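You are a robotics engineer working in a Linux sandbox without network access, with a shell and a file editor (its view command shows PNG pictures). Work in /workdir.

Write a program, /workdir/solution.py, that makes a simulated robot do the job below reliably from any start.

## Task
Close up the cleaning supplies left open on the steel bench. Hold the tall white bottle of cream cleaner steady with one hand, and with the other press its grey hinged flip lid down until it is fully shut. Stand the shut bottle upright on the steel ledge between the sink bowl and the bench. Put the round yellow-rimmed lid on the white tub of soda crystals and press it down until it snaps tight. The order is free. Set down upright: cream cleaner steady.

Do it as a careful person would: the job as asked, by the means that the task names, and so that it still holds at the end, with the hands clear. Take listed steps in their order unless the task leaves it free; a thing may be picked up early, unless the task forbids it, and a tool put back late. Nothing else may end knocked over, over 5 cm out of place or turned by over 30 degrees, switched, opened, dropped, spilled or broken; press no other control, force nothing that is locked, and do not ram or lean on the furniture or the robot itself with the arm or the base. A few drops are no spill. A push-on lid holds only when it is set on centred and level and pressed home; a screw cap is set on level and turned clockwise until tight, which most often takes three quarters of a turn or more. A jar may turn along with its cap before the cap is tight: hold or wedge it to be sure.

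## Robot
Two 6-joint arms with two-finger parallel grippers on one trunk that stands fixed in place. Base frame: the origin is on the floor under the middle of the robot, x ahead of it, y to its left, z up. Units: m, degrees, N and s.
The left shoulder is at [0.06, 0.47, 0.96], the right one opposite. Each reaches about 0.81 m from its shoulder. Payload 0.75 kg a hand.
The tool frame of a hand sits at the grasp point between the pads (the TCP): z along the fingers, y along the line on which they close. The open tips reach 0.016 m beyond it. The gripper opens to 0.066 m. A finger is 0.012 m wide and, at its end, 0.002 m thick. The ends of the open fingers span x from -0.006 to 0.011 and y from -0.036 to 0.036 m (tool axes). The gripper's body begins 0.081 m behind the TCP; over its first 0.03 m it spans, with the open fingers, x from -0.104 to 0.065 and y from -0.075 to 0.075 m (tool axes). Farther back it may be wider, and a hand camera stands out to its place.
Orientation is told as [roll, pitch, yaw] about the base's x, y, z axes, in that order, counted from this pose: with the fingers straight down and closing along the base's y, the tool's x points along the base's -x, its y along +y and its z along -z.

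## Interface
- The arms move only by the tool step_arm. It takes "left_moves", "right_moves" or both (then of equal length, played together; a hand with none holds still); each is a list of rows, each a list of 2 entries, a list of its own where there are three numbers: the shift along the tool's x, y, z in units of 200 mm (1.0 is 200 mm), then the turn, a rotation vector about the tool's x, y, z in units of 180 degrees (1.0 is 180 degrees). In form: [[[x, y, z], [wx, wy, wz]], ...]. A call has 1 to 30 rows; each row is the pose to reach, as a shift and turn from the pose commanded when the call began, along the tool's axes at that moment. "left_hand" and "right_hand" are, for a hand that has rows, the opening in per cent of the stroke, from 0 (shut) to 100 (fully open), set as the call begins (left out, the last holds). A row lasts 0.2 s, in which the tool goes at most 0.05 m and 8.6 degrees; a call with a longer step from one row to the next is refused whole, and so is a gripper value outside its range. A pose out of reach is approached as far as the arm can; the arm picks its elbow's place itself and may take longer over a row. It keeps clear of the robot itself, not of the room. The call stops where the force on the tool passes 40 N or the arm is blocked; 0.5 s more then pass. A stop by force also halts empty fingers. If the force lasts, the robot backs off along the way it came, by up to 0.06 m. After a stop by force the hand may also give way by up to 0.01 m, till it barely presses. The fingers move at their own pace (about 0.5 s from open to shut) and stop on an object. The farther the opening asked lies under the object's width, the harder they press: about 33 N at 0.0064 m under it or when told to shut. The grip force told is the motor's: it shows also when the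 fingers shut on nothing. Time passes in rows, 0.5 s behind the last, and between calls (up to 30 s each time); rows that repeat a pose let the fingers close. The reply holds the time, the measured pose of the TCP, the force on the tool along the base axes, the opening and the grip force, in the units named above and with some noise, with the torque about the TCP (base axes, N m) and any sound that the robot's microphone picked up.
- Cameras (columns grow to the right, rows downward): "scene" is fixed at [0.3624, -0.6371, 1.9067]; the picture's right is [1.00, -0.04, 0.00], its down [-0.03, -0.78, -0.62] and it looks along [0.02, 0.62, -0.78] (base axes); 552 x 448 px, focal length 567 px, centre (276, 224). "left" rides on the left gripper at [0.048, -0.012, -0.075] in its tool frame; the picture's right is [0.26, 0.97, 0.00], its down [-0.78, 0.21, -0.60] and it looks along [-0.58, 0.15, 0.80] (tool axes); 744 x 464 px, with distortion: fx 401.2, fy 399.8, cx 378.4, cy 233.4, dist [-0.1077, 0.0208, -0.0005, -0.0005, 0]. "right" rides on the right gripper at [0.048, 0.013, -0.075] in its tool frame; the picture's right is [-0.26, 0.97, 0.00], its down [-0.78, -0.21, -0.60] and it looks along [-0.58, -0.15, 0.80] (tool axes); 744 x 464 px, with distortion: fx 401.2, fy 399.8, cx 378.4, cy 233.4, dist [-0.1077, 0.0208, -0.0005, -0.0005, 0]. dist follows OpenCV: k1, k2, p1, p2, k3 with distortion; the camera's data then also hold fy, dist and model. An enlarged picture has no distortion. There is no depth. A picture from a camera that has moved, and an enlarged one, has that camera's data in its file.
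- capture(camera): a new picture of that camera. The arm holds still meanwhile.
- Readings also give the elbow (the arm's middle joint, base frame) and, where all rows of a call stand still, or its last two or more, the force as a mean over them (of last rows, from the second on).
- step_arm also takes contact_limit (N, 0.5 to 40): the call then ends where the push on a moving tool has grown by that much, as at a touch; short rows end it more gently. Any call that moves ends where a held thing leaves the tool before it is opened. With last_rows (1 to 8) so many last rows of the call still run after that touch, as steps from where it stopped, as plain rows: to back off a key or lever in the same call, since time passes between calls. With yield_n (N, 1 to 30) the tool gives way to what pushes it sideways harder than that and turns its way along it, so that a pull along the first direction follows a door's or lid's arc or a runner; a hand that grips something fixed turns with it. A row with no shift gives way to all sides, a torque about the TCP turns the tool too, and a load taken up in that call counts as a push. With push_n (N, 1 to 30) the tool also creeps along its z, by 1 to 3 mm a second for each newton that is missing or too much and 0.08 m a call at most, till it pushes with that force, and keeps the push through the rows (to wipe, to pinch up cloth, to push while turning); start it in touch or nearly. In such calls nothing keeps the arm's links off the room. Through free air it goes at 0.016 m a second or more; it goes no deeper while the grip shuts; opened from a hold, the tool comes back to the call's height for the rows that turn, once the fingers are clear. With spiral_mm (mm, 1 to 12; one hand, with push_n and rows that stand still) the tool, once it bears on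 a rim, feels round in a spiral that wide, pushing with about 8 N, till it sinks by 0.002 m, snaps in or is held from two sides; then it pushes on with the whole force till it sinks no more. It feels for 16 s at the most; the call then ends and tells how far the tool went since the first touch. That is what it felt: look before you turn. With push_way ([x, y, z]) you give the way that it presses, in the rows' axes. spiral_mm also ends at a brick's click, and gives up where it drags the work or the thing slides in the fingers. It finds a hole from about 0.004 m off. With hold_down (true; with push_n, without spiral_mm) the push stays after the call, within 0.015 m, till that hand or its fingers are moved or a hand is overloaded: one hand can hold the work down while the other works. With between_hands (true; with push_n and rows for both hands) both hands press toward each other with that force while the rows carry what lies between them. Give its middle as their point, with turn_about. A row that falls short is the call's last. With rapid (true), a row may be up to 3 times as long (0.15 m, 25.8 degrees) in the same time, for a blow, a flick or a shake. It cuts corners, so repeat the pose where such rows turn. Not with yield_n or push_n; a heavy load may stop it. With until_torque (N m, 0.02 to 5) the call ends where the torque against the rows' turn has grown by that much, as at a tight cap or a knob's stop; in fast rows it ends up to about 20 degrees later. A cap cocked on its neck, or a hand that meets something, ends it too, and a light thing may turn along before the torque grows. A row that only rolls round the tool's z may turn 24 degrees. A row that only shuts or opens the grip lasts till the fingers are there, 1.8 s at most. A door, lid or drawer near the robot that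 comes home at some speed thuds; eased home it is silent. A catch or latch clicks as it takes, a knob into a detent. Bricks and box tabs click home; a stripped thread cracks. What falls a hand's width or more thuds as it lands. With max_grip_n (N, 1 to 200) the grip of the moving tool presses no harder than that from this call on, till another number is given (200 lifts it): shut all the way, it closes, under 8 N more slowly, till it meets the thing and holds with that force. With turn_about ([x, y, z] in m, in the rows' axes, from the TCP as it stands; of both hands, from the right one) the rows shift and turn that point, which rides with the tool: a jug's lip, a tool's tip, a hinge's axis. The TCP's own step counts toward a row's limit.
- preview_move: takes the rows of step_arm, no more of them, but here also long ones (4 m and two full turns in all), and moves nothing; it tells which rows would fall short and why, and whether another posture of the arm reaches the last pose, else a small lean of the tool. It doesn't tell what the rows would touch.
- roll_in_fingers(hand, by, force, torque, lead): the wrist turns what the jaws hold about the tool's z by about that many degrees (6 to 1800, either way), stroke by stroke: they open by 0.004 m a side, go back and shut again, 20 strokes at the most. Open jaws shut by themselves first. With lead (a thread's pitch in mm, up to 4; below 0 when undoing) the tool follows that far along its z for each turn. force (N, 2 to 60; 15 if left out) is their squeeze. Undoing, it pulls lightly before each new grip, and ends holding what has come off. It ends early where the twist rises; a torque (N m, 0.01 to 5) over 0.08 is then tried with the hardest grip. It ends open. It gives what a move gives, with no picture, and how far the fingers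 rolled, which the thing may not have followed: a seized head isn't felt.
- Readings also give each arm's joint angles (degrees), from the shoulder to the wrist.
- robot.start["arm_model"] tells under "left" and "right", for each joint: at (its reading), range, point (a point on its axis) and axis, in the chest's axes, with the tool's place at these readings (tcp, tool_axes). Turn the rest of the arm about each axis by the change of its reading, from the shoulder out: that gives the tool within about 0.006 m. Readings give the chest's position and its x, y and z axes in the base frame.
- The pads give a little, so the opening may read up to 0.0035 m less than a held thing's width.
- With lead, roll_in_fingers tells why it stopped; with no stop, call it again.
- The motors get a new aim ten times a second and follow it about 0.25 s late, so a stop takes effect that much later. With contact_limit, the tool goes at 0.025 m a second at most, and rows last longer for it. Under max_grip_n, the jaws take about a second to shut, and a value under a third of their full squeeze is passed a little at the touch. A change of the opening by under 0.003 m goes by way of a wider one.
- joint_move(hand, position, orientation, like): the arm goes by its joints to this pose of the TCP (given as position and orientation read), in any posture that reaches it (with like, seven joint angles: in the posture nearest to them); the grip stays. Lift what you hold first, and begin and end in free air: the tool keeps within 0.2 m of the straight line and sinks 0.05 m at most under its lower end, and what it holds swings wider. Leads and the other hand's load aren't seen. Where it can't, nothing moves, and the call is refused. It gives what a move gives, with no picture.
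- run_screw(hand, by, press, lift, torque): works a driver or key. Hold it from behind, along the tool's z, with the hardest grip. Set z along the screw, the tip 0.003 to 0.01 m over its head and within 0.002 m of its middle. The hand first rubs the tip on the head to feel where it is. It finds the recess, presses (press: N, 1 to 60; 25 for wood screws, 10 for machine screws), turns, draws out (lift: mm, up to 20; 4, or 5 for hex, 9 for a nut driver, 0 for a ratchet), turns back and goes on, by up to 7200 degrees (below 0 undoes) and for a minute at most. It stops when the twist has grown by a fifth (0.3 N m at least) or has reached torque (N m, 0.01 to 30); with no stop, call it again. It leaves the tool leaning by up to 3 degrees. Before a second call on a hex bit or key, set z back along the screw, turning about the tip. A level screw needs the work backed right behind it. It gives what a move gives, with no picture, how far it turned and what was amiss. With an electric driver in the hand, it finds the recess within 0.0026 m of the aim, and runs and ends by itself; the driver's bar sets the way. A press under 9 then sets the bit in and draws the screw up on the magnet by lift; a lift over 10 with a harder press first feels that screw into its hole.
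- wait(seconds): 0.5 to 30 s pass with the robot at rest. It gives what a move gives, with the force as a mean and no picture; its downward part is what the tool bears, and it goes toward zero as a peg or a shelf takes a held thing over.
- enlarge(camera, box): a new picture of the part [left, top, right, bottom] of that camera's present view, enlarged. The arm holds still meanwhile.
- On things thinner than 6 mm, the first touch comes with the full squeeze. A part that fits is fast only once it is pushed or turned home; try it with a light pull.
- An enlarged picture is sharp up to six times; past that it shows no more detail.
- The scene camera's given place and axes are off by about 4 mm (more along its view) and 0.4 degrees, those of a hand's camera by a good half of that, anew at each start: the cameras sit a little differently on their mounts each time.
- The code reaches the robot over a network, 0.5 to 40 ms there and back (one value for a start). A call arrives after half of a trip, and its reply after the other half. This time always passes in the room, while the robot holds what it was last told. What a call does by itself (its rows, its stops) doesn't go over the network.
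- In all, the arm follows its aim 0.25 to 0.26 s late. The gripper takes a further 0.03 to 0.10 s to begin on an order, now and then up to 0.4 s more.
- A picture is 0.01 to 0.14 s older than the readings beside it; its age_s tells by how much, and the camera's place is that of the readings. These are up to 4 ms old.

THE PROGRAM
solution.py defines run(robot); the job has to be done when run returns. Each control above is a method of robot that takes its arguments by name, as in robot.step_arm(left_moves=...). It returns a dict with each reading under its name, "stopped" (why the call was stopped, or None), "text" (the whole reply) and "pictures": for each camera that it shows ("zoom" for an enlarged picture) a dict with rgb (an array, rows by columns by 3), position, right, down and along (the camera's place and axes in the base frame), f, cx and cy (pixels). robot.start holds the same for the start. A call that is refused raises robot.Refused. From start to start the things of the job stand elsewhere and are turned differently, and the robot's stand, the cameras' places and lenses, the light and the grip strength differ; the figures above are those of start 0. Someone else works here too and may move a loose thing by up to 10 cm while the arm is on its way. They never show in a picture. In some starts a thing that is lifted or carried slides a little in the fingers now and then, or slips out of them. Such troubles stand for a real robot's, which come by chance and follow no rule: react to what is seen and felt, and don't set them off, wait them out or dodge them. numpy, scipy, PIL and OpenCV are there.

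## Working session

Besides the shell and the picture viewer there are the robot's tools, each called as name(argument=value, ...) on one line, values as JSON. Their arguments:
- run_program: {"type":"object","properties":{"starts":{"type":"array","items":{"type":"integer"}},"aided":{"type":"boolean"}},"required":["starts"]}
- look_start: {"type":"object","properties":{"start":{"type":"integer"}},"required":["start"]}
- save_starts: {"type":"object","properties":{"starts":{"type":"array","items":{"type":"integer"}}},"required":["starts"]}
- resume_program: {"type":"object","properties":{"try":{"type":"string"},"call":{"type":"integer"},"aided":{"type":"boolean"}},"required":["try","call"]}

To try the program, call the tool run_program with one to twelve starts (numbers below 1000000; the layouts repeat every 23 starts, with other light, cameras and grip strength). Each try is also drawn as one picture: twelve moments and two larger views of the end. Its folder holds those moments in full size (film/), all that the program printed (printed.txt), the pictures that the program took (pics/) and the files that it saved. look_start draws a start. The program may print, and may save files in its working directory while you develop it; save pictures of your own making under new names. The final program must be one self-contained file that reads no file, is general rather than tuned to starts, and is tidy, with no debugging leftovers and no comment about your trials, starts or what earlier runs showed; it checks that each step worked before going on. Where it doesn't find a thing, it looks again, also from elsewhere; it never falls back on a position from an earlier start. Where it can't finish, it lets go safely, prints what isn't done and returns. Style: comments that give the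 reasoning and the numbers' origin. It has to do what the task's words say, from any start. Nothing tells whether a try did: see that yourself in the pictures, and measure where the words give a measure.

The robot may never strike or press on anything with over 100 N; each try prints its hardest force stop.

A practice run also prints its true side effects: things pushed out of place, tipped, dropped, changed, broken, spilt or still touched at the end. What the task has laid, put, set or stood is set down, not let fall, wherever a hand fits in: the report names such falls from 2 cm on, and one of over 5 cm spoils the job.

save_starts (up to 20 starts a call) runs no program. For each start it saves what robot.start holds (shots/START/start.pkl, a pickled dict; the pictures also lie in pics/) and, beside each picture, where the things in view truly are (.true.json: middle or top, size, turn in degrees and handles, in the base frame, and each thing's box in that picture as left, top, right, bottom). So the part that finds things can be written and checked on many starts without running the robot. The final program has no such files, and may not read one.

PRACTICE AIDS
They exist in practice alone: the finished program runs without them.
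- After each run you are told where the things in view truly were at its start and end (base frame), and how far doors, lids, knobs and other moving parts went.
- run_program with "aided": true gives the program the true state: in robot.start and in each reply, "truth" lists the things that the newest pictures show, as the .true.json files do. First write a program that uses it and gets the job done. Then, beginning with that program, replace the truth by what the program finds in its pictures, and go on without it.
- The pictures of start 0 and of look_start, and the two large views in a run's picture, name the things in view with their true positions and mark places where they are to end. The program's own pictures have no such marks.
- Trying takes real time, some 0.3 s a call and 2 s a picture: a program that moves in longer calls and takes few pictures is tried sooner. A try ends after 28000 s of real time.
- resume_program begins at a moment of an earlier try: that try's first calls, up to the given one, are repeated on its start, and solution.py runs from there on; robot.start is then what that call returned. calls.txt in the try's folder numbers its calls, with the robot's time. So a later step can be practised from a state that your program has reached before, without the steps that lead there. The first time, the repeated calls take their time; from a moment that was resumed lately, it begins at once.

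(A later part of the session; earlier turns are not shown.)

View /workdir/view/a.png

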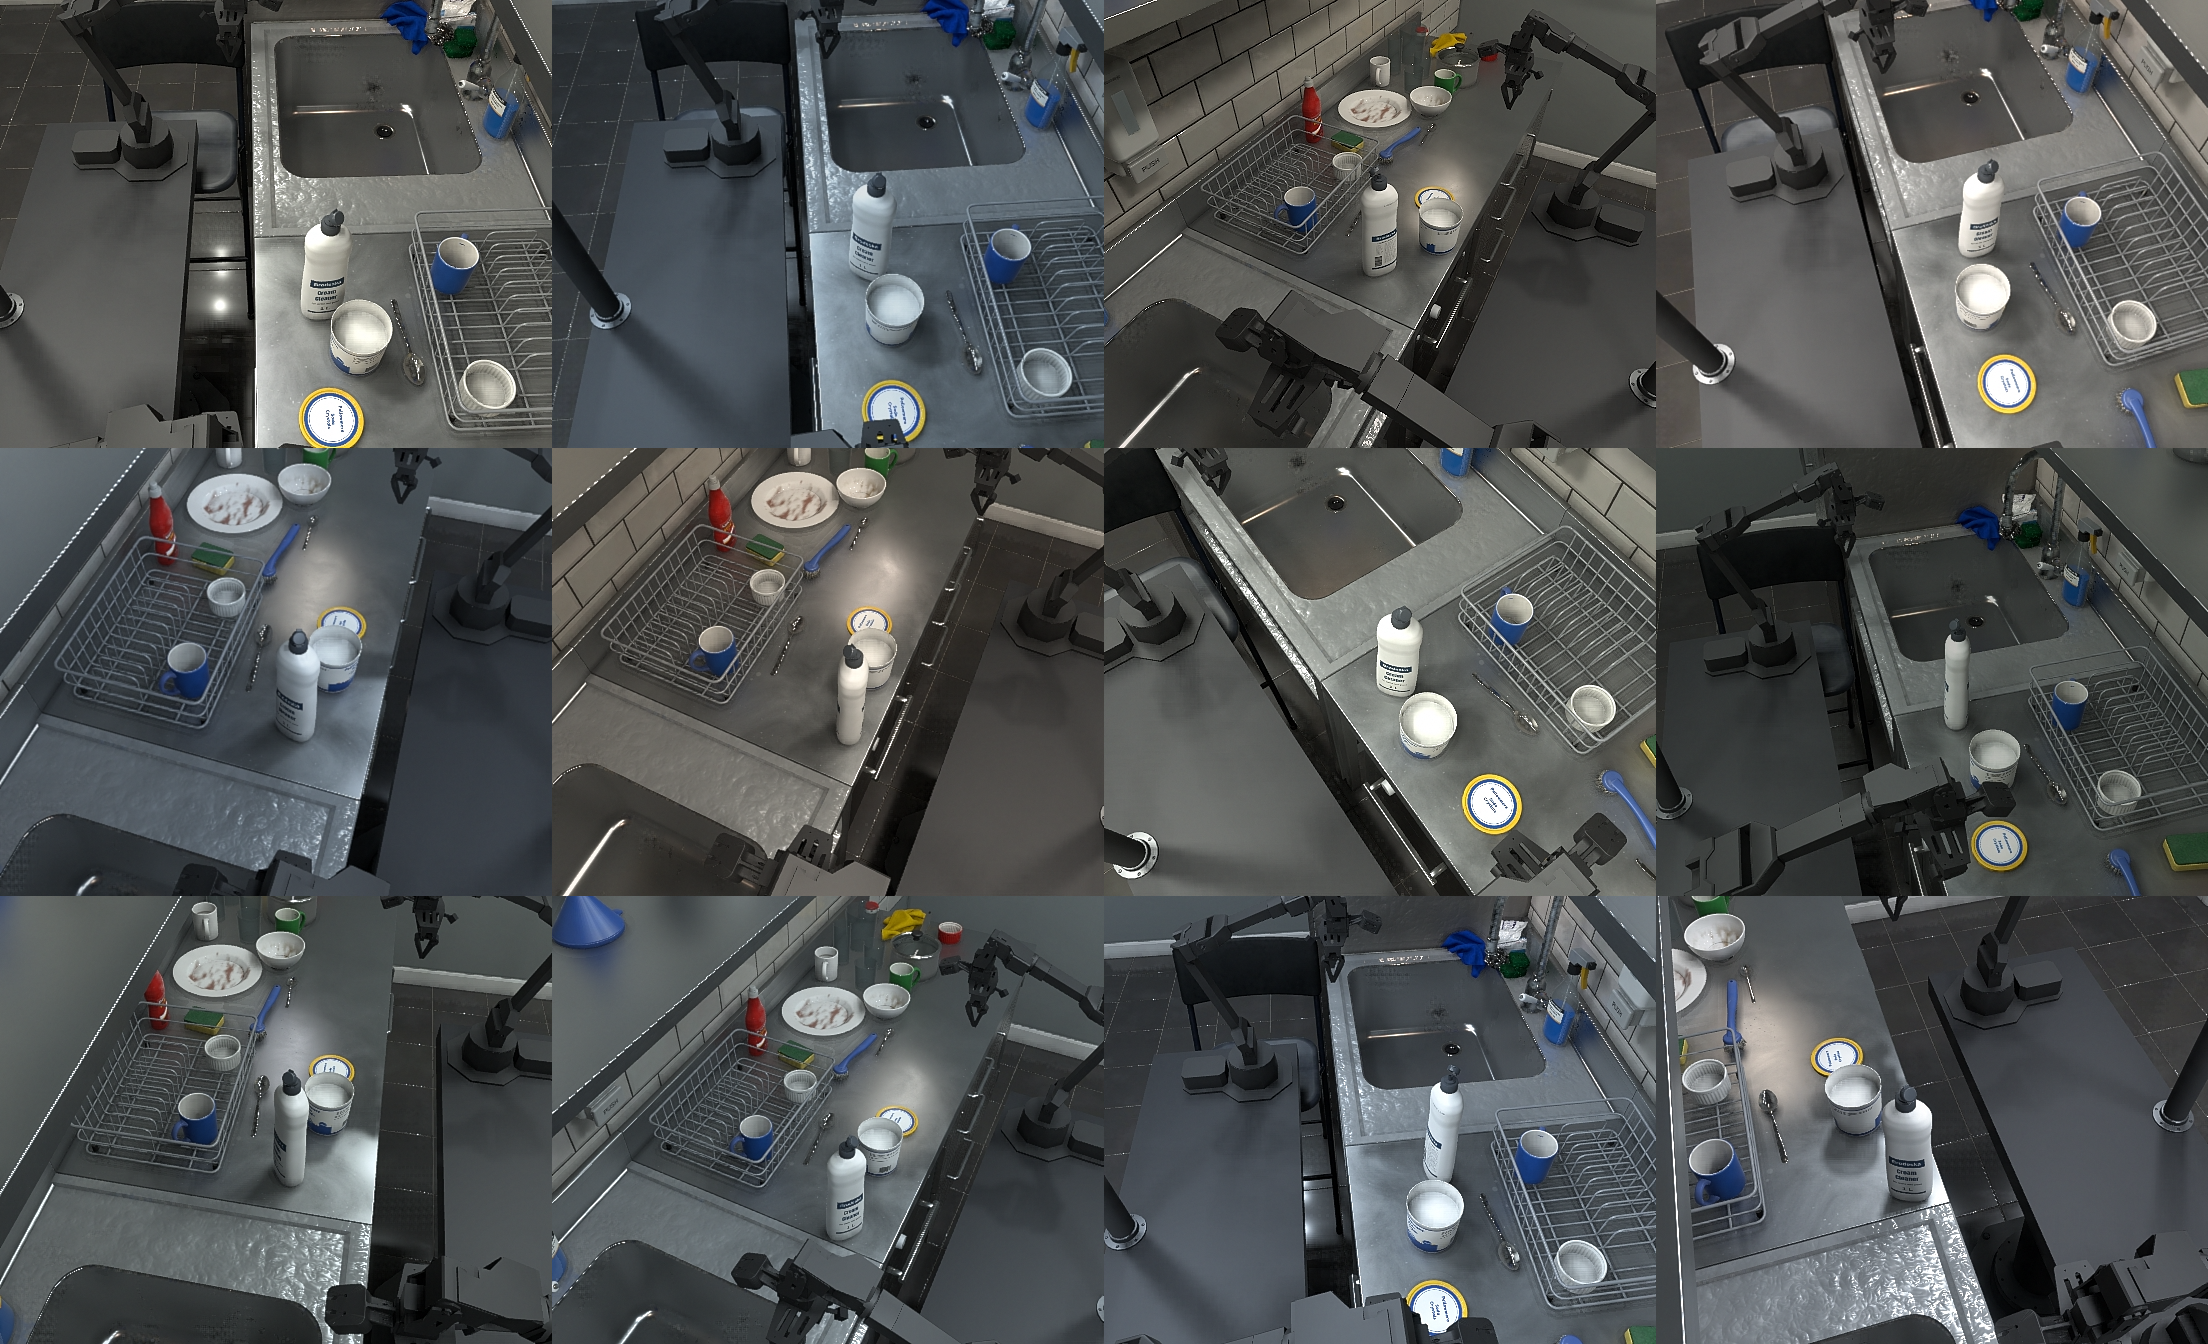

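View /workdir/view/b.png

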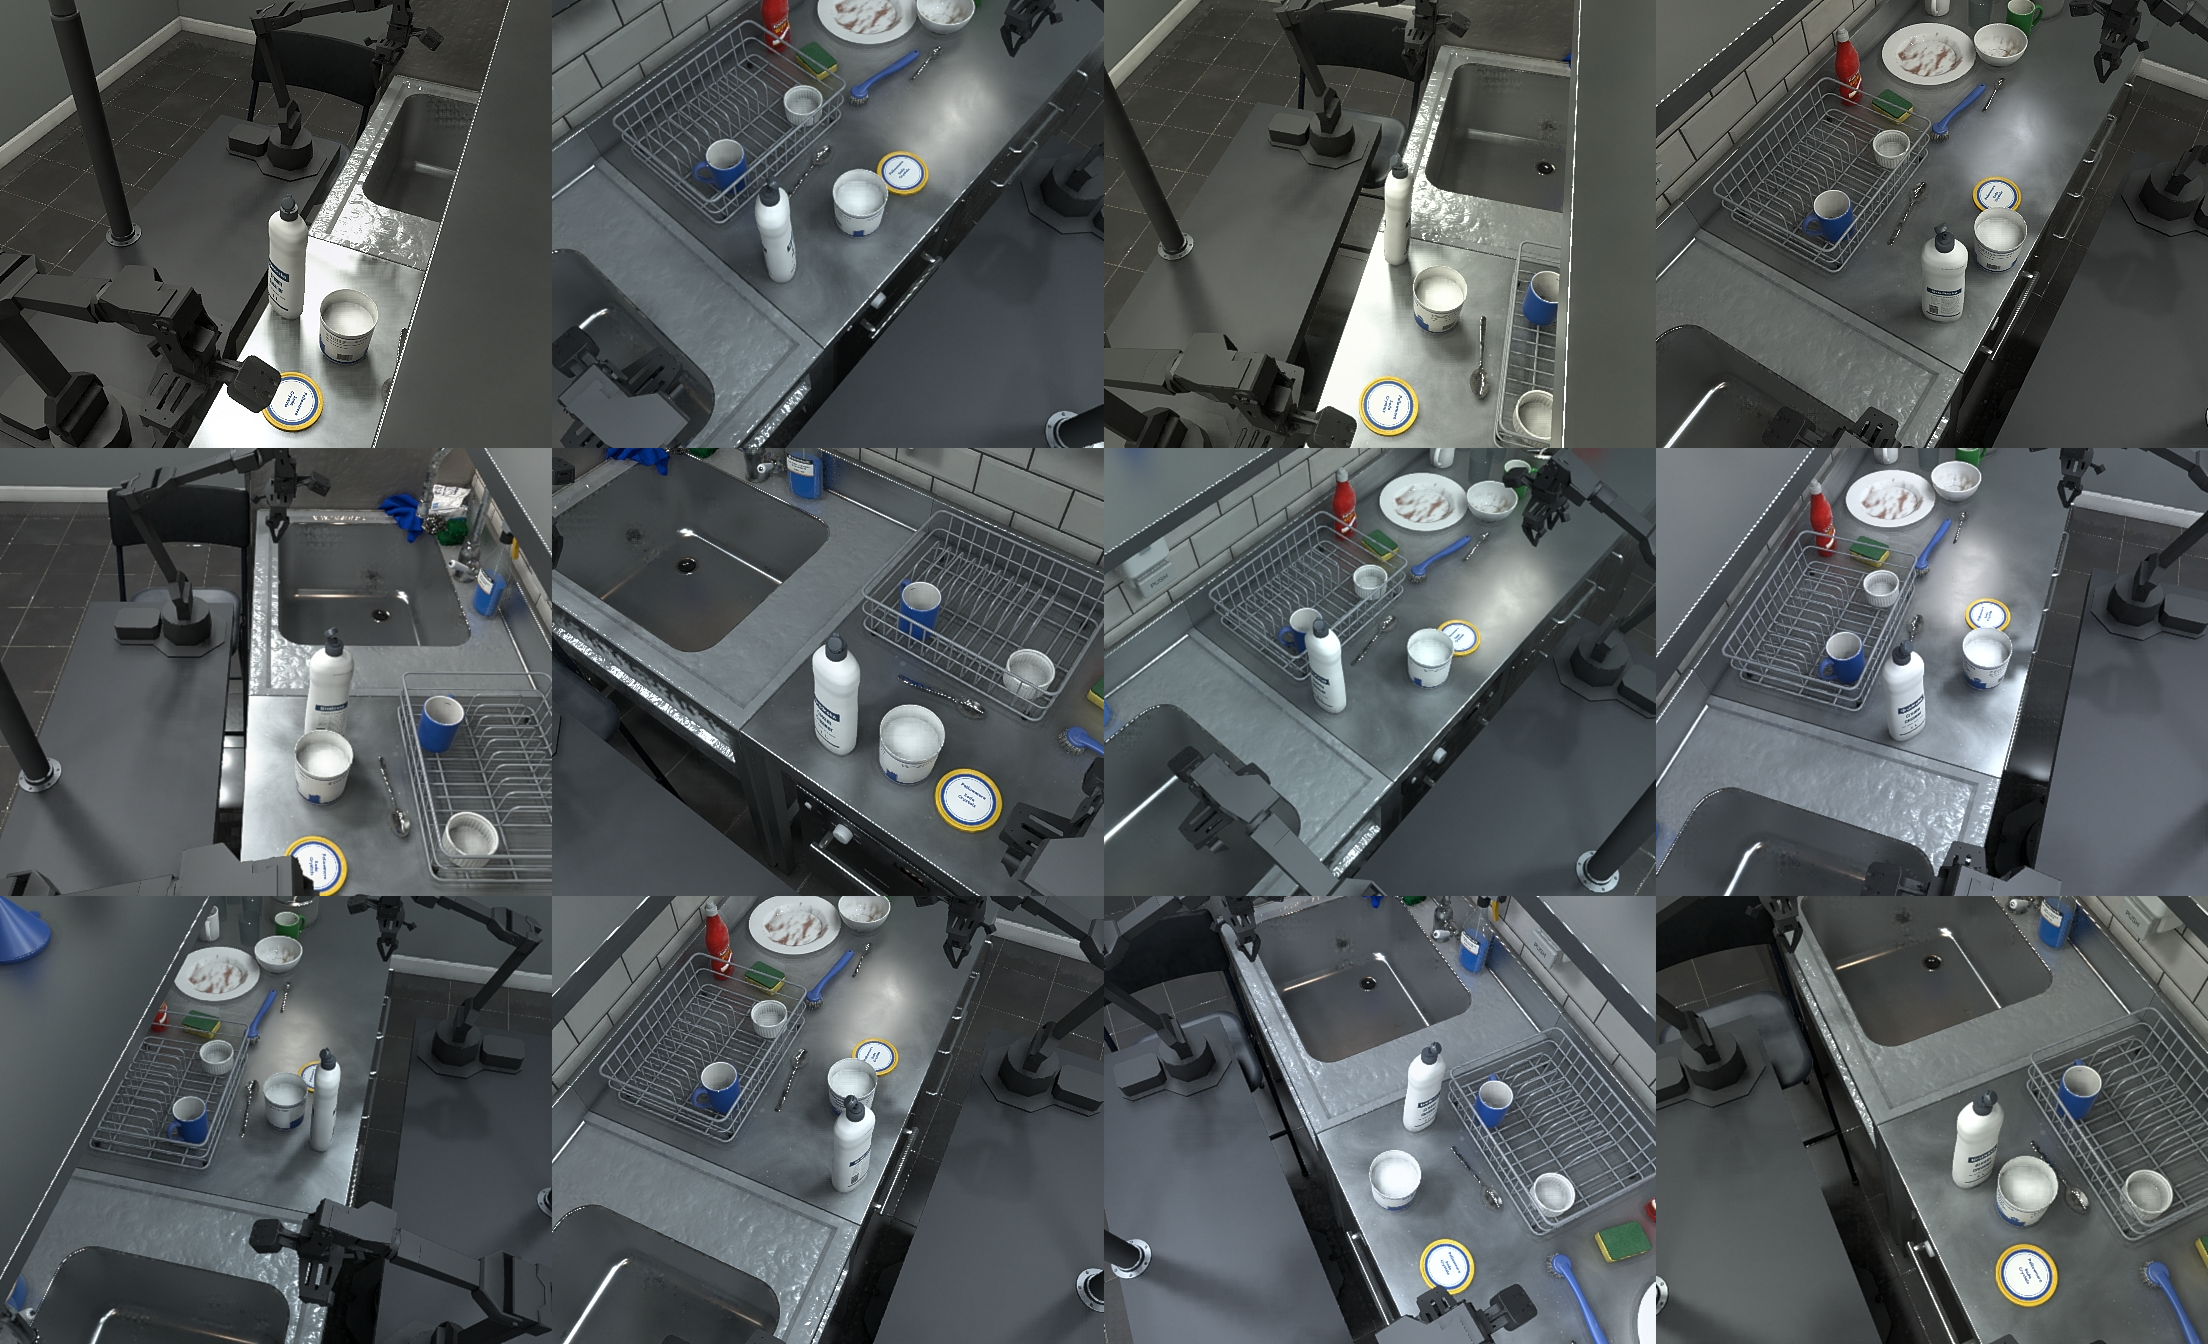

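```bash
cd /workdir; cat > solution.py <<'E'
import numpy as np
def run(robot):
    st=robot.start
    tr={t['name']:t for t in st['truth']} if isinstance(st['truth'],list) else None
    print(st['truth'])
    c=st['pictures']['scene']
    def proj(p):
        d=np.array(p)-c['position']
        z=d@c['along']
        return c['cx']+c['f']*(d@c['right'])/z, c['cy']+c['f']*(d@c['down'])/z
    for n,w in (('cream cleaner flip lid',25),('cream cleaner bottle',75),('soda crystals tub',46),('lid',46)):
        u,v=proj(tr[n]['centre'])
        box=[int(max(0,u-w)),int(max(0,v-w)),int(min(552,u+w)),int(min(448,v+w))]
        r=robot.enlarge(camera='scene',box=box)
        z=r['pictures']['zoom']
        print(box,{k:(v if k!='rgb' else v.shape) for k,v in z.items()})
    print(r['text'])
E
```

```text
(no output)
```

run_program(starts=[0,2], aided=true)

```text
start 0: the program ran to its end; ended at 0 s after 4 calls; force stops 0; side effects: none; picture: runs/003_start0/film.png
truly, at the start (base frame, m): cream cleaner bottle middle [0.472, -0.05, 1.036], turned -175.0 degrees; cream cleaner flip lid middle [0.48, -0.059, 1.193], turned to 50.0 degrees (shut 0.0, open 165.0); sink ledge top [0.69, 0.245, 0.88], turned -90.0 degrees; soda crystals tub middle [0.53, -0.15, 0.942], turned -90.0 degrees; lid middle [0.47, -0.28, 0.893], turned -90.0 degrees; teaspoon middle [0.63, -0.585, 0.895], turned -88.0 degrees
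truly, at the end (base frame, m): cream cleaner bottle middle [0.472, -0.05, 1.036], turned -175.0 degrees; cream cleaner flip lid middle [0.48, -0.059, 1.193], turned to 50.0 degrees (shut 0.0, open 165.0); sink ledge top [0.69, 0.245, 0.88], turned -90.0 degrees; soda crystals tub middle [0.53, -0.15, 0.942], turned -90.0 degrees; lid middle [0.47, -0.28, 0.893], turned -90.0 degrees; teaspoon middle [0.63, -0.585, 0.895], turned -88.0 degrees
truly, parts that move: cream cleaner flip lid turns from 0 (shut) to 165 (open) degrees: 50 at the start, 50 to 50 on the way, 50 at the end
[{'name': 'cream cleaner bottle', 'centre': [0.472, -0.05, 1.036], 'size': [0.083, 0.057, 0.296], 'yaw': -175.0, 'tilt': 0, 'foot_top_z': [0.888, 1.184]}, {'name': 'cream cleaner flip lid', 'centre': [0.48, -0.059, 1.193], 'handles': [[0.475, -0.053, 1.205]], 'moves': 'turns', 'axis': [0.74, 0.68, 0.0], 'pivot': [0.482, -0.061, 1.175], 'now': 50.0, 'shut_open': [0.0, 165.0]}, {'name': 'sink ledge', 'top': [0.69, 0.245, 0.88], 'size': [0.14, 0.54], 'yaw': -90.0}, {'name': 'soda crystals tub', 'centre': [0.53, -0.15, 0.942], 'size': [0.11, 0.11, 0.107], 'yaw': -90.0, 'tilt': 0, 'foot_top_z': [0.888, 0.995]}, {'name': 'lid', 'centre': [0.47, -0.28, 0.893], 'size': [0.118, 0.118, 0.01], 'yaw': -90.0, 'tilt': 0, 'foot_top_z': [0.888, 0.897]}, {'name': 'teaspoon', 'centre': [0.63, -0.585, 0.895], 'size': [0.14, 0.029, 0.014], 'yaw': -88.0, 'tilt': 0, 'foot_top_z': [0.888, 0.902], 'handles': [[0.629, -0.566, 0.895]]}]
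[309, 190, 359, 240] {'position': array([ 0.3624, -0.6371,  1.9067]), 'right': array([ 0.9993, -0.0379,  0.    ]), 'down': array([-0.0298, -0.7842, -0.6198]), 'along': array([ 0.0235,  0.6194, -0.7848]), 'f': 5080.2, 'cx': -243.7, 'cy': 304.6, 'age_s': 0.104, 'rgb': (448, 552, 3)}
[248, 190, 398, 340] {'position': array([ 0.3624, -0.6371,  1.9067]), 'right': array([ 0.9993, -0.0379,  0.    ]), 'down': array([-0.0298, -0.7842, -0.6198]), 'along': array([ 0.0235,  0.6194, -0.7848]), 'f': 1693.4, 'cx': 135.6, 'cy': 101.5, 'age_s': 0.134, 'rgb': (448, 552, 3)}
[309, 290, 401, 382] {'position': array([ 0.3624, -0.6371,  1.9067]), 'right': array([ 0.9993, -0.0379,  0.    ]), 'down': array([-0.0298, -0.7842, -0.6198]), 'along': array([ 0.0235,  0.6194, -0.7848]), 'f': 2761.0, 'cx': -108.7, 'cy': -321.4, 'age_s': 0.107, 'rgb': (448, 552, 3)}
[282, 369, 374, 448] {'position': array([ 0.3624, -0.6371,  1.9067]), 'right': array([ 0.9993, -0.0379,  0.    ]), 'down': array([-0.0298, -0.7842, -0.6198]), 'along': array([ 0.0235,  0.6194, -0.7848]), 'f': 3215.3, 'cx': -18.9, 'cy': -822.3, 'age_s': 0.104, 'rgb': (448, 552, 3)}
5.67 times; it has an f, cx and cy of its own

start 2: the program ran to its end; ended at 0 s after 4 calls; force stops 0; side effects: none; picture: runs/003_start2/film.png
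truly, at the start (base frame, m): cream cleaner bottle middle [0.441, 0.019, 1.036], turned -128.0 degrees; cream cleaner flip lid middle [0.453, 0.019, 1.193], turned to 50.0 degrees (shut 0.0, open 165.0); sink ledge top [0.64, 0.245, 0.88], turned -90.0 degrees; soda crystals tub middle [0.349, -0.135, 0.942], turned 0.0 degrees; lid middle [0.42, -0.28, 0.893], turned -90.0 degrees; teaspoon middle [0.58, -0.585, 0.895], turned -88.0 degrees; dish brush middle [0.628, -0.48, 0.908], turned 86.0 degrees
truly, at the end (base frame, m): cream cleaner bottle middle [0.441, 0.019, 1.036], turned -128.0 degrees; cream cleaner flip lid middle [0.453, 0.019, 1.193], turned to 50.0 degrees (shut 0.0, open 165.0); sink ledge top [0.64, 0.245, 0.88], turned -90.0 degrees; soda crystals tub middle [0.349, -0.135, 0.942], turned 0.0 degrees; lid middle [0.42, -0.28, 0.893], turned -90.0 degrees; teaspoon middle [0.58, -0.585, 0.895], turned -88.0 degrees; dish brush middle [0.628, -0.48, 0.908], turned 86.0 degrees
truly, parts that move: cream cleaner flip lid turns from 0 (shut) to 165 (open) degrees: 50 at the start, 50 to 50 on the way, 50 at the end
[{'name': 'cream cleaner bottle', 'centre': [0.441, 0.019, 1.036], 'size': [0.083, 0.057, 0.296], 'yaw': -128.0, 'tilt': 0, 'foot_top_z': [0.888, 1.184]}, {'name': 'cream cleaner flip lid', 'centre': [0.453, 0.019, 1.193], 'handles': [[0.445, 0.019, 1.205]], 'moves': 'turns', 'axis': [0.0, 1.0, 0.0], 'pivot': [0.456, 0.019, 1.175], 'now': 50.0, 'shut_open': [0.0, 165.0]}, {'name': 'sink ledge', 'top': [0.64, 0.245, 0.88], 'size': [0.14, 0.54], 'yaw': -90.0}, {'name': 'soda crystals tub', 'centre': [0.349, -0.135, 0.942], 'size': [0.11, 0.11, 0.107], 'yaw': 0.0, 'tilt': 0, 'foot_top_z': [0.888, 0.995]}, {'name': 'lid', 'centre':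 [0.42, -0.28, 0.893], 'size': [0.118, 0.118, 0.01], 'yaw': -90.0, 'tilt': 0, 'foot_top_z': [0.888, 0.897]}, {'name': 'teaspoon', 'centre': [0.58, -0.585, 0.895], 'size': [0.14, 0.029, 0.014], 'yaw': -88.0, 'tilt': 0, 'foot_top_z': [0.888, 0.902], 'handles': [[0.579, -0.566, 0.895]]}, {'name': 'dish brush', 'centre': [0.628, -0.48, 0.908], 'size': [0.25, 0.05, 0.039], 'yaw': 86.0, 'tilt': 0, 'foot_top_z': [0.888, 0.927], 'handles': [[0.624, -0.545, 0.901]]}]
[243, 146, 293, 196] {'position': array([0.0932, 0.6587, 1.7587]), 'right': array([-0.8817, -0.4719,  0.    ]), 'down': array([-0.33  ,  0.6166, -0.7147]), 'along': array([ 0.3373, -0.6302, -0.6994]), 'f': 4013.0, 'cx': 347.7, 'cy': 698.9, 'age_s': 0.111, 'rgb': (448, 552, 3)}
[198, 152, 348, 302] {'position': array([0.0932, 0.6587, 1.7587]), 'right': array([-0.8817, -0.4719,  0.    ]), 'down': array([-0.33  ,  0.6166, -0.7147]), 'along': array([ 0.3373, -0.6302, -0.6994]), 'f': 1337.7, 'cx': 285.0, 'cy': 215.0, 'age_s': 0.084, 'rgb': (448, 552, 3)}
[287, 181, 379, 273] {'position': array([0.0932, 0.6587, 1.7587]), 'right': array([-0.8817, -0.4719,  0.    ]), 'down': array([-0.33  ,  0.6166, -0.7147]), 'along': array([ 0.3373, -0.6302, -0.6994]), 'f': 2181.0, 'cx': -1.6, 'cy': 209.4, 'age_s': 0.057, 'rgb': (448, 552, 3)}
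[283, 154, 375, 246] {'position': array([0.0932, 0.6587, 1.7587]), 'right': array([-0.8817, -0.4719,  0.    ]), 'down': array([-0.33  ,  0.6166, -0.7147]), 'along': array([ 0.3373, -0.6302, -0.6994]), 'f': 2181.0, 'cx': 17.9, 'cy': 340.9, 'age_s': 0.097, 'rgb': (448, 552, 3)}
4.87 times; it has an f, cx and cy of its own
```

```bash
cd /workdir; ls -R runs/003_start0; cat runs/003_start0/calls.txt; cat > tools/mont.py <<'E'
import sys
from PIL import Image, ImageDraw
# usage: mont.py out cols scale files...
out,cols,sc=sys.argv[1],int(sys.argv[2]),float(sys.argv[3])
fs=sys.argv[4:]
ims=[Image.open(f).convert('RGB') for f in fs]
w=int(max(i.width for i in ims)*sc);h=int(max(i.height for i in ims)*sc)
rows=(len(ims)+cols-1)//cols
W=Image.new('RGB',(w*cols,h*rows))
d=ImageDraw.Draw(W)
for k,i in enumerate(ims):
    W.paste(i.resize((int(i.width*sc),int(i.height*sc)),Image.LANCZOS),((k%cols)*w,(k//cols)*h))
    d.text(((k%cols)*w+3,(k//cols)*h+3),'/'.join(fs[k].split('/')[-3::2]),fill=(255,255,0))
W.save(out)
E
python tools/mont.py view/a.png 4 0.9 runs/003_start0/pics/*zoom*.png runs/003_start2/pics/*zoom*.png
```

```text
runs/003_start0:
calls.txt
film
film.png
pics
printed.txt
solution.py

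runs/003_start0/film:
00_0s.png
01_0s.png
02_0s.png
03_0s.png
04_0s.png
05_0s.png
06_0s.png
07_0s.png
08_0s.png
09_0s.png
10_0s.png
11_0s.png

runs/003_start0/pics:
000_left.json
000_left.png
000_right.json
000_right.png
000_scene.json
000_scene.png
001_zoom.json
001_zoom.png
002_zoom.json
002_zoom.png
003_zoom.json
003_zoom.png
004_zoom.json
004_zoom.png
1 0.1 s enlarge
2 0.1 s enlarge
3 0.1 s enlarge
4 0.2 s enlarge
```

View /workdir/view/a.png

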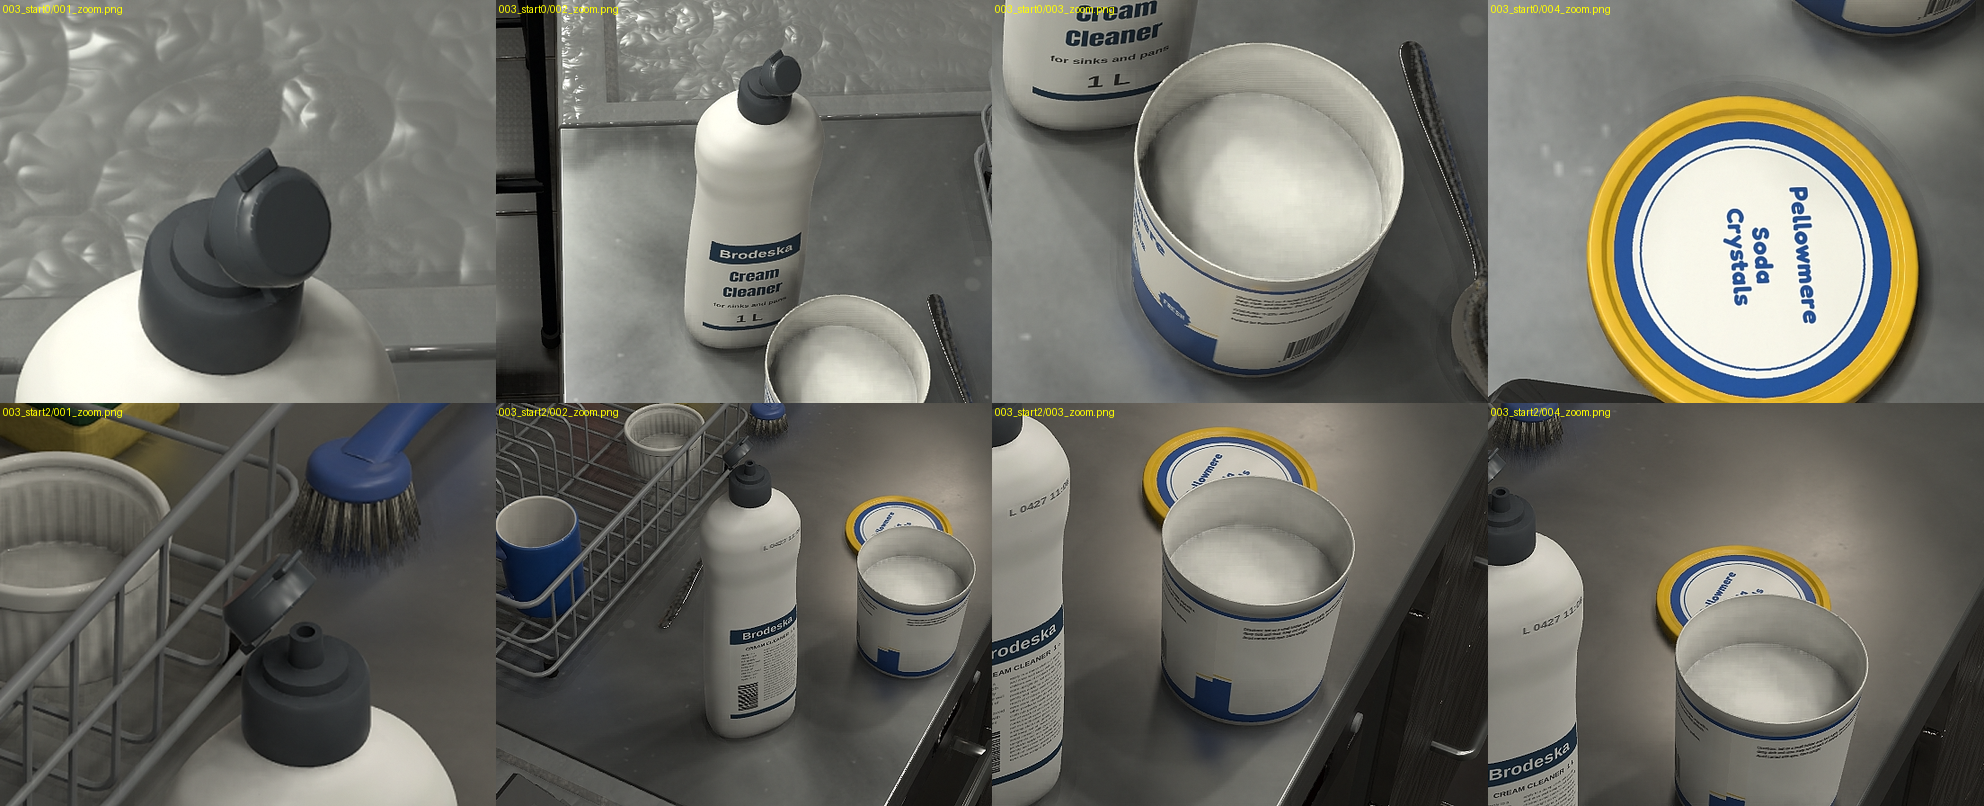

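View /workdir/runs/003_start0/film.png

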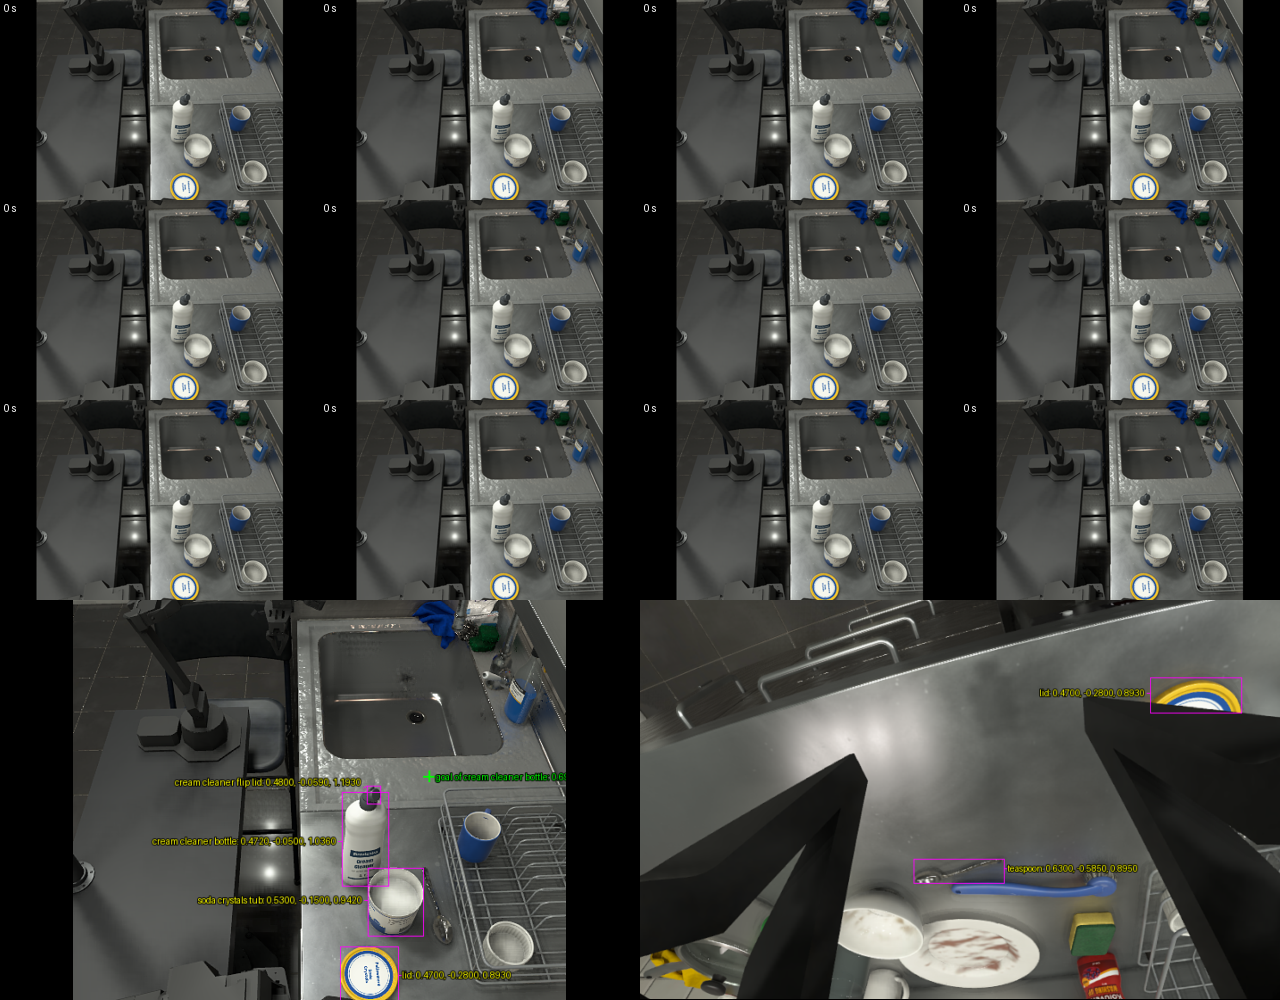

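```bash
cd /workdir; cat > tools/geo.py <<'E'
import numpy as np, cv2, json, pickle
from PIL import Image
from scipy.spatial.transform import Rotation as Rot
def load(png):
    c=json.load(open(png[:-4]+'.json'))
    for k in ('position','right','down','along'): c[k]=np.array(c[k],float)
    c['rgb']=np.array(Image.open(png).convert('RGB'))
    return c
def proj(c,P):
    P=np.atleast_2d(P).astype(float)
    d=P-c['position']
    z=d@c['along']; x=d@c['right']/z; y=d@c['down']/z
    if 'dist' in c and c['dist'] is not None:
        k1,k2,p1,p2,k3=c['dist']; r2=x*x+y*y
        s=1+k1*r2+k2*r2*r2+k3*r2**3
        x,y=x*s+2*p1*x*y+p2*(r2+2*x*x), y*s+p1*(r2+2*y*y)+2*p2*x*y
    return np.stack([c['cx']+c['f']*x,c['cy']+c.get('fy',c['f'])*y],1)
def ray(c,uv):
    uv=np.atleast_2d(uv).astype(float)
    x=(uv[:,0]-c['cx'])/c['f']; y=(uv[:,1]-c['cy'])/c.get('fy',c['f'])
    if 'dist' in c and c['dist'] is not None:
        k1,k2,p1,p2,k3=c['dist']; x0,y0=x.copy(),y.copy()
        for _ in range(15):
            r2=x*x+y*y; s=1+k1*r2+k2*r2*r2+k3*r2**3
            x,y=(x0-2*p1*x*y-p2*(r2+2*x*x))/s,(y0-p1*(r2+2*y*y)-2*p2*x*y)/s
    return x[:,None]*c['right']+y[:,None]*c['down']+c['along']
def onz(c,uv,z):
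    d=ray(c,uv); return c['position']+d*((z-c['position'][2])/d[:,2])[:,None]
def circle(cen,r,n=72):
    a=np.linspace(0,2*np.pi,n,endpoint=False)
    return np.array(cen)+np.stack([r*np.cos(a),r*np.sin(a),0*a],1)
def truth(s):
    d={}
    for c in ['scene','left','right']:
        d.update({x['name']:x for x in json.load(open(f'/workdir/shots/{s}/pics/000_{c}.true.json'))['things']})
    return d
def topview(c,z,x0,x1,y0,y1,res=0.001):
    xs=np.arange(x1,x0,-res); ys=np.arange(y1,y0,-res)
    X,Y=np.meshgrid(xs,ys,indexing='ij')
    uv=proj(c,np.stack([X.ravel(),Y.ravel(),np.full(X.size,z)],1)).astype(np.float32)
    return cv2.remap(c['rgb'],uv[:,0].reshape(X.shape),uv[:,1].reshape(X.shape),cv2.INTER_LINEAR)
E
cat > /tmp/a.py <<'E'
import sys; sys.path.insert(0,'/workdir/tools')
from geo import *
ims=[]
for s in range(9):
    c=load(f'/workdir/shots/{s}/pics/000_right.png'); t=truth(s)
    im=c['rgb'].copy()
    for p in proj(c,circle(t['lid']['centre'],0.059)): cv2.circle(im,(int(p[0]),int(p[1])),1,(255,0,0),-1)
    for p in proj(c,circle(np.array(t['soda crystals tub']['centre'])+[0,0,.053],0.055)): cv2.circle(im,(int(p[0]),int(p[1])),1,(255,0,0),-1)
    if 'teaspoon' in t:
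        p=proj(c,t['teaspoon']['centre'])[0]; cv2.circle(im,(int(p[0]),int(p[1])),3,(255,0,0),-1)
    ims.append(cv2.resize(im,None,fx=.8,fy=.8,interpolation=cv2.INTER_AREA))
Image.fromarray(np.vstack([np.hstack(ims[i*3:i*3+3]) for i in range(3)])).save('/workdir/view/a.png')
ims=[]
for s in (0,7,9):
    c=load(f'/workdir/shots/{s}/pics/000_scene.png')
    im=topview(c,0.888,-0.1,1.1,-0.8,0.8,0.002)
    for x in np.arange(0,1.1,.1): cv2.line(im,(0,int((1.1-x)/.002)),(10,int((1.1-x)/.002)),(255,0,0)); cv2.putText(im,'%.1f'%x,(12,int((1.1-x)/.002)+4),0,.4,(255,255,0))
    for y in np.arange(-.7,.8,.1): cv2.line(im,(int((.8-y)/.002),590),(int((.8-y)/.002),600),(255,0,0)); cv2.putText(im,'%.1f'%y,(int((.8-y)/.002)-10,585),0,.4,(255,255,0))
    ims.append(im)
Image.fromarray(np.hstack([ims[0],ims[2]])).save('/workdir/view/b.png')
E
python /tmp/a.py
```

```text
(no output)
```

View /workdir/view/a.png

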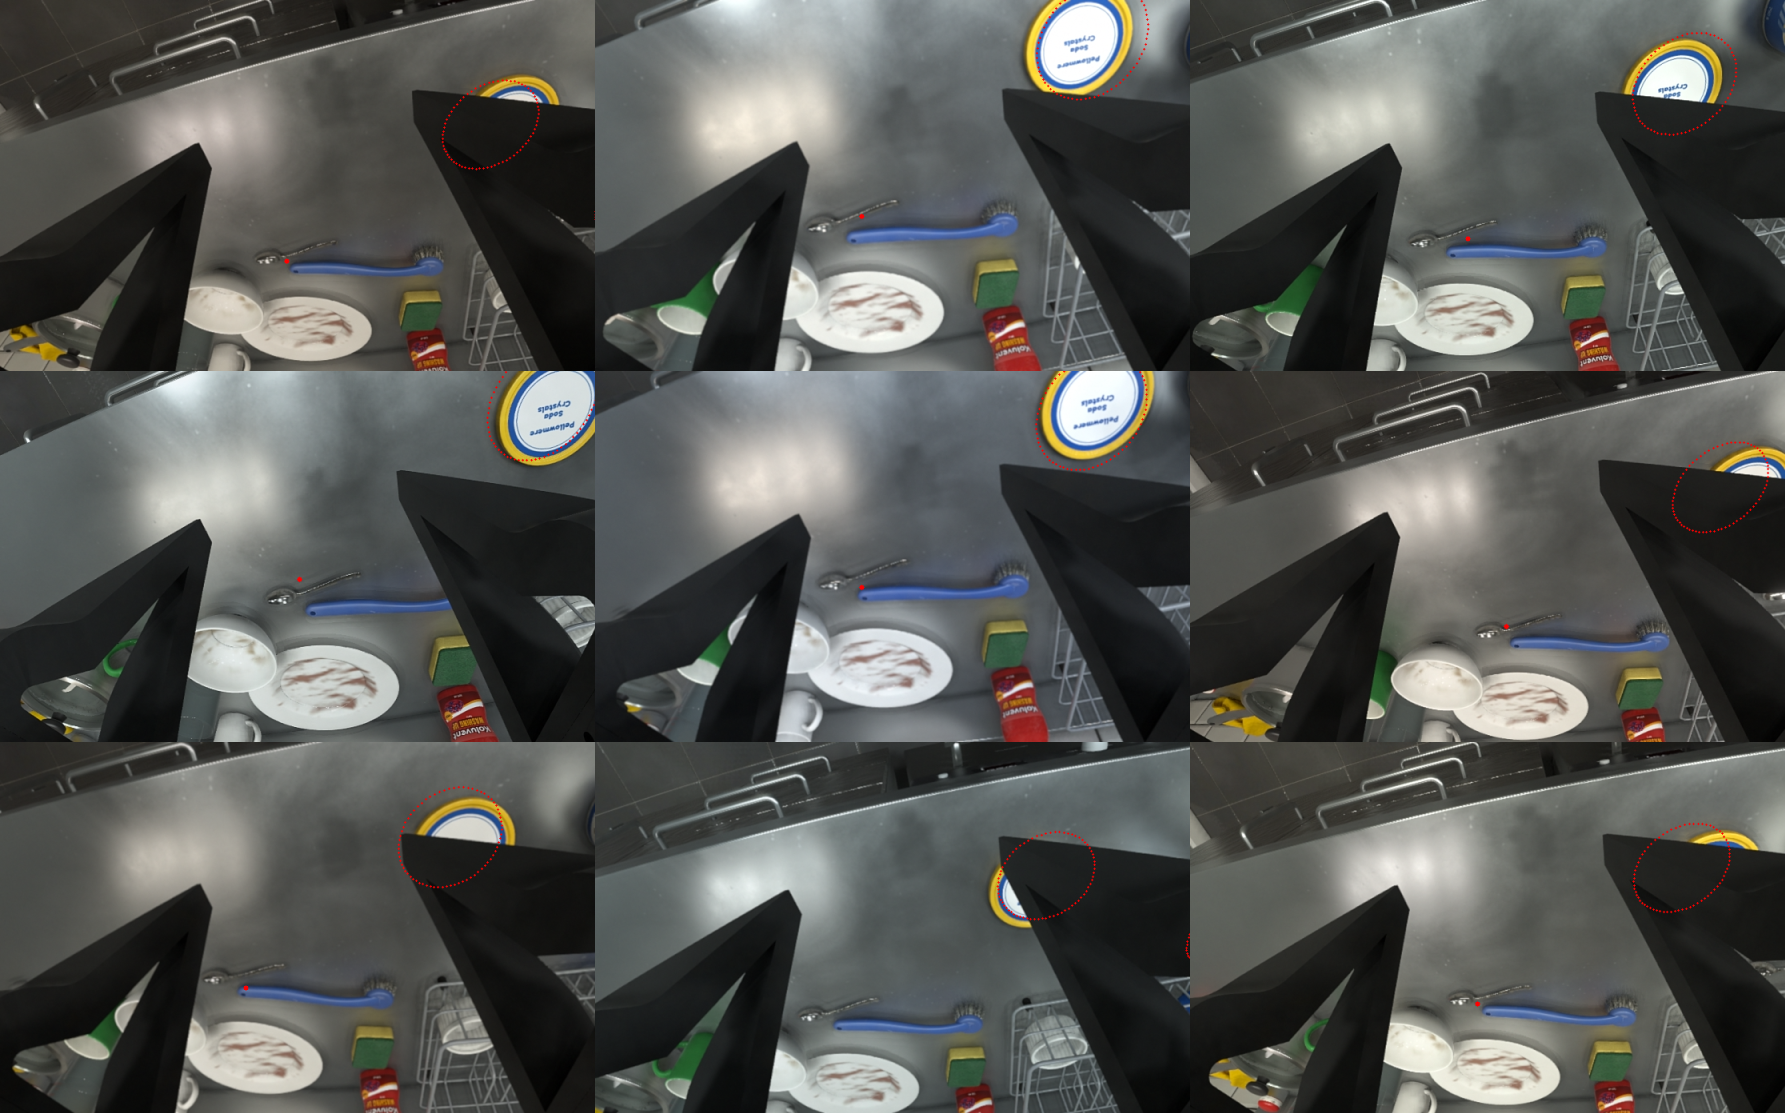

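View /workdir/view/b.png

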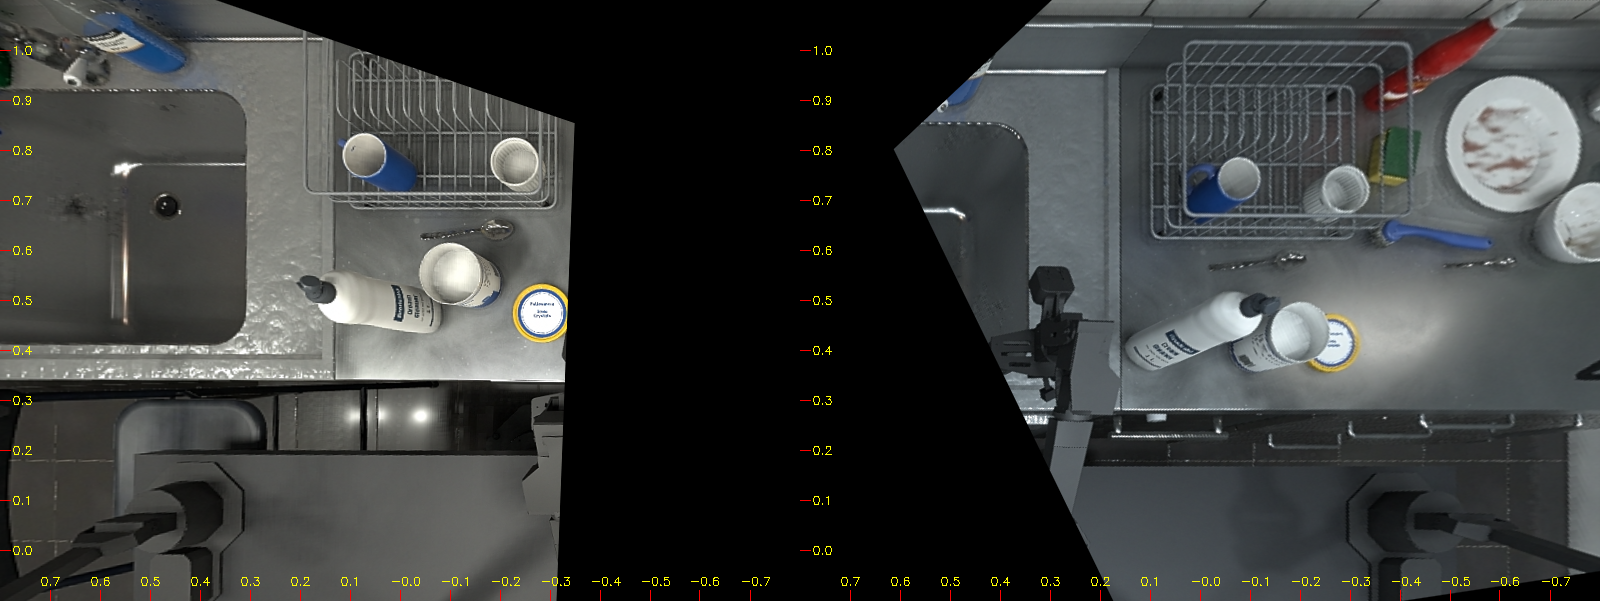

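```bash
cd /workdir; cat > explib.py <<'E'
import numpy as np, cv2, time, pickle
from scipy.spatial.transform import Rotation as Rot
np.set_printoptions(precision=4,suppress=True,linewidth=200)
R0=np.diag([-1.,1,-1])
def rpy2R(o): return Rot.from_euler('xyz',o,degrees=True).as_matrix()@R0
def R2rpy(R): return Rot.from_matrix(R@R0).as_euler('xyz',degrees=True)
def rv(R): return Rot.from_matrix(R).as_rotvec()
def ex(v): return Rot.from_rotvec(v).as_matrix()
def aim(az,dip,roll=0):
    "fingers pointing along azimuth az, dip degrees below level"
    return Rot.from_euler('z',az,degrees=True).as_matrix()@Rot.from_euler('y',dip-90,degrees=True).as_matrix()@R0@Rot.from_euler('z',roll,degrees=True).as_matrix()
class Bot:
    def __init__(s,robot):
        s.r=robot; s.last=robot.start; s.log=[]
        s.cmd={h:s.pose(h) for h in('left','right')}
    def pose(s,h): return np.array(s.last[h+'_position']),rpy2R(s.last[h+'_orientation'])
    def rows(s,h,pts,step=0.04,turn=7,n=None):
        p0,Q0=s.cmd[h]; p,Q=p0,Q0; out=[]
        for (p1,Q1) in pts:
            p1=np.array(p1,float); w=rv(Q.T@Q1)
            k=n or max(1,int(np.ceil(max(np.linalg.norm(p1-p)/step,np.degrees(np.linalg.norm(w))/turn))))
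            for i in range(1,k+1):
                pi=p+(p1-p)*i/k; Qi=Q@ex(w*i/k)
                out.append([(Q0.T@(pi-p0)/0.2).tolist(),(rv(Q0.T@Qi)/np.pi).tolist()])
            p,Q=p1,Q1
        return out,(p,Q)
    def go(s,h,p,R=None,grip=None,step=0.04,turn=7,hold=0,verbose=True,**kw):
        R=s.cmd[h][1] if R is None else R
        rows,end=s.rows(h,[(p,R)],step,turn)
        rows+= [rows[-1]]*hold
        a={h+'_moves':rows}
        if grip is not None: a[h+'_hand']=grip
        s.last=s.r.step_arm(**a,**kw)
        s.cmd[h]=end
        if verbose: s.say(h)
        return s.last
    def say(s,h):
        q,Q=s.pose(h); L=s.last
        print(h,'t',L['t'],'pos',q,'err mm',np.round((q-s.cmd[h][0])*1000,1),'rot',np.round(np.degrees(rv(Q@s.cmd[h][1].T)),1),'F',L[h+'_contact_force'],'w',L[h+'_grip_width'],L[h+'_grip_force'],'J',L[h+'_joint angles'],'stop',L['stopped'])
    def truth(s):
        return {t['name']:t for t in s.last.get('truth',[])}
E
cat > /tmp/body.py <<'E'
def run(robot):
    b=Bot(robot); T=b.truth(); L=np.array(T['lid']['centre'])
    t0=time.time()
    r=b.go('right',[L[0]-0.05,L[1]-0.05,1.1],aim(20,90))
    print(time.time()-t0, list(r.keys()), list(r['pictures'].keys())); print(r['text'])
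    r=b.go('right',[L[0]-0.05,L[1]-0.05,1.05])
    r=b.go('right',[L[0]-0.05,L[1]-0.05,1.0])
    for d in ([0.002,0,0],)*4+([0,0.002,0],)*4+([0,0,0.002],)*4+([-0.002,0,0],)*4:
        b.go('right',b.cmd['right'][0]+d)
    r=robot.wait(seconds=1); print(r['text'])
    r=b.go('right',[L[0]-0.05,L[1]-0.12,0.93],grip=0)
    r=b.go('right',[L[0]-0.05,L[1]-0.12,0.89],step=0.004,contact_limit=5)
    print(r['text'])
    r=robot.step_arm(right_moves=[[[0,0,0],[0,0,0]]]*3); print(r['text'])
    r=robot.step_arm(right_moves=[[[0,0,-0.1],[0,0,0]]]*3); print(r['text'])
    r=robot.preview_move(right_moves=[[[-3,0,-0.1],[0,0,0]]]); print(r)
    print(time.time()-t0)
E
cat explib.py /tmp/body.py > solution.py
```

```text
(no output)
```

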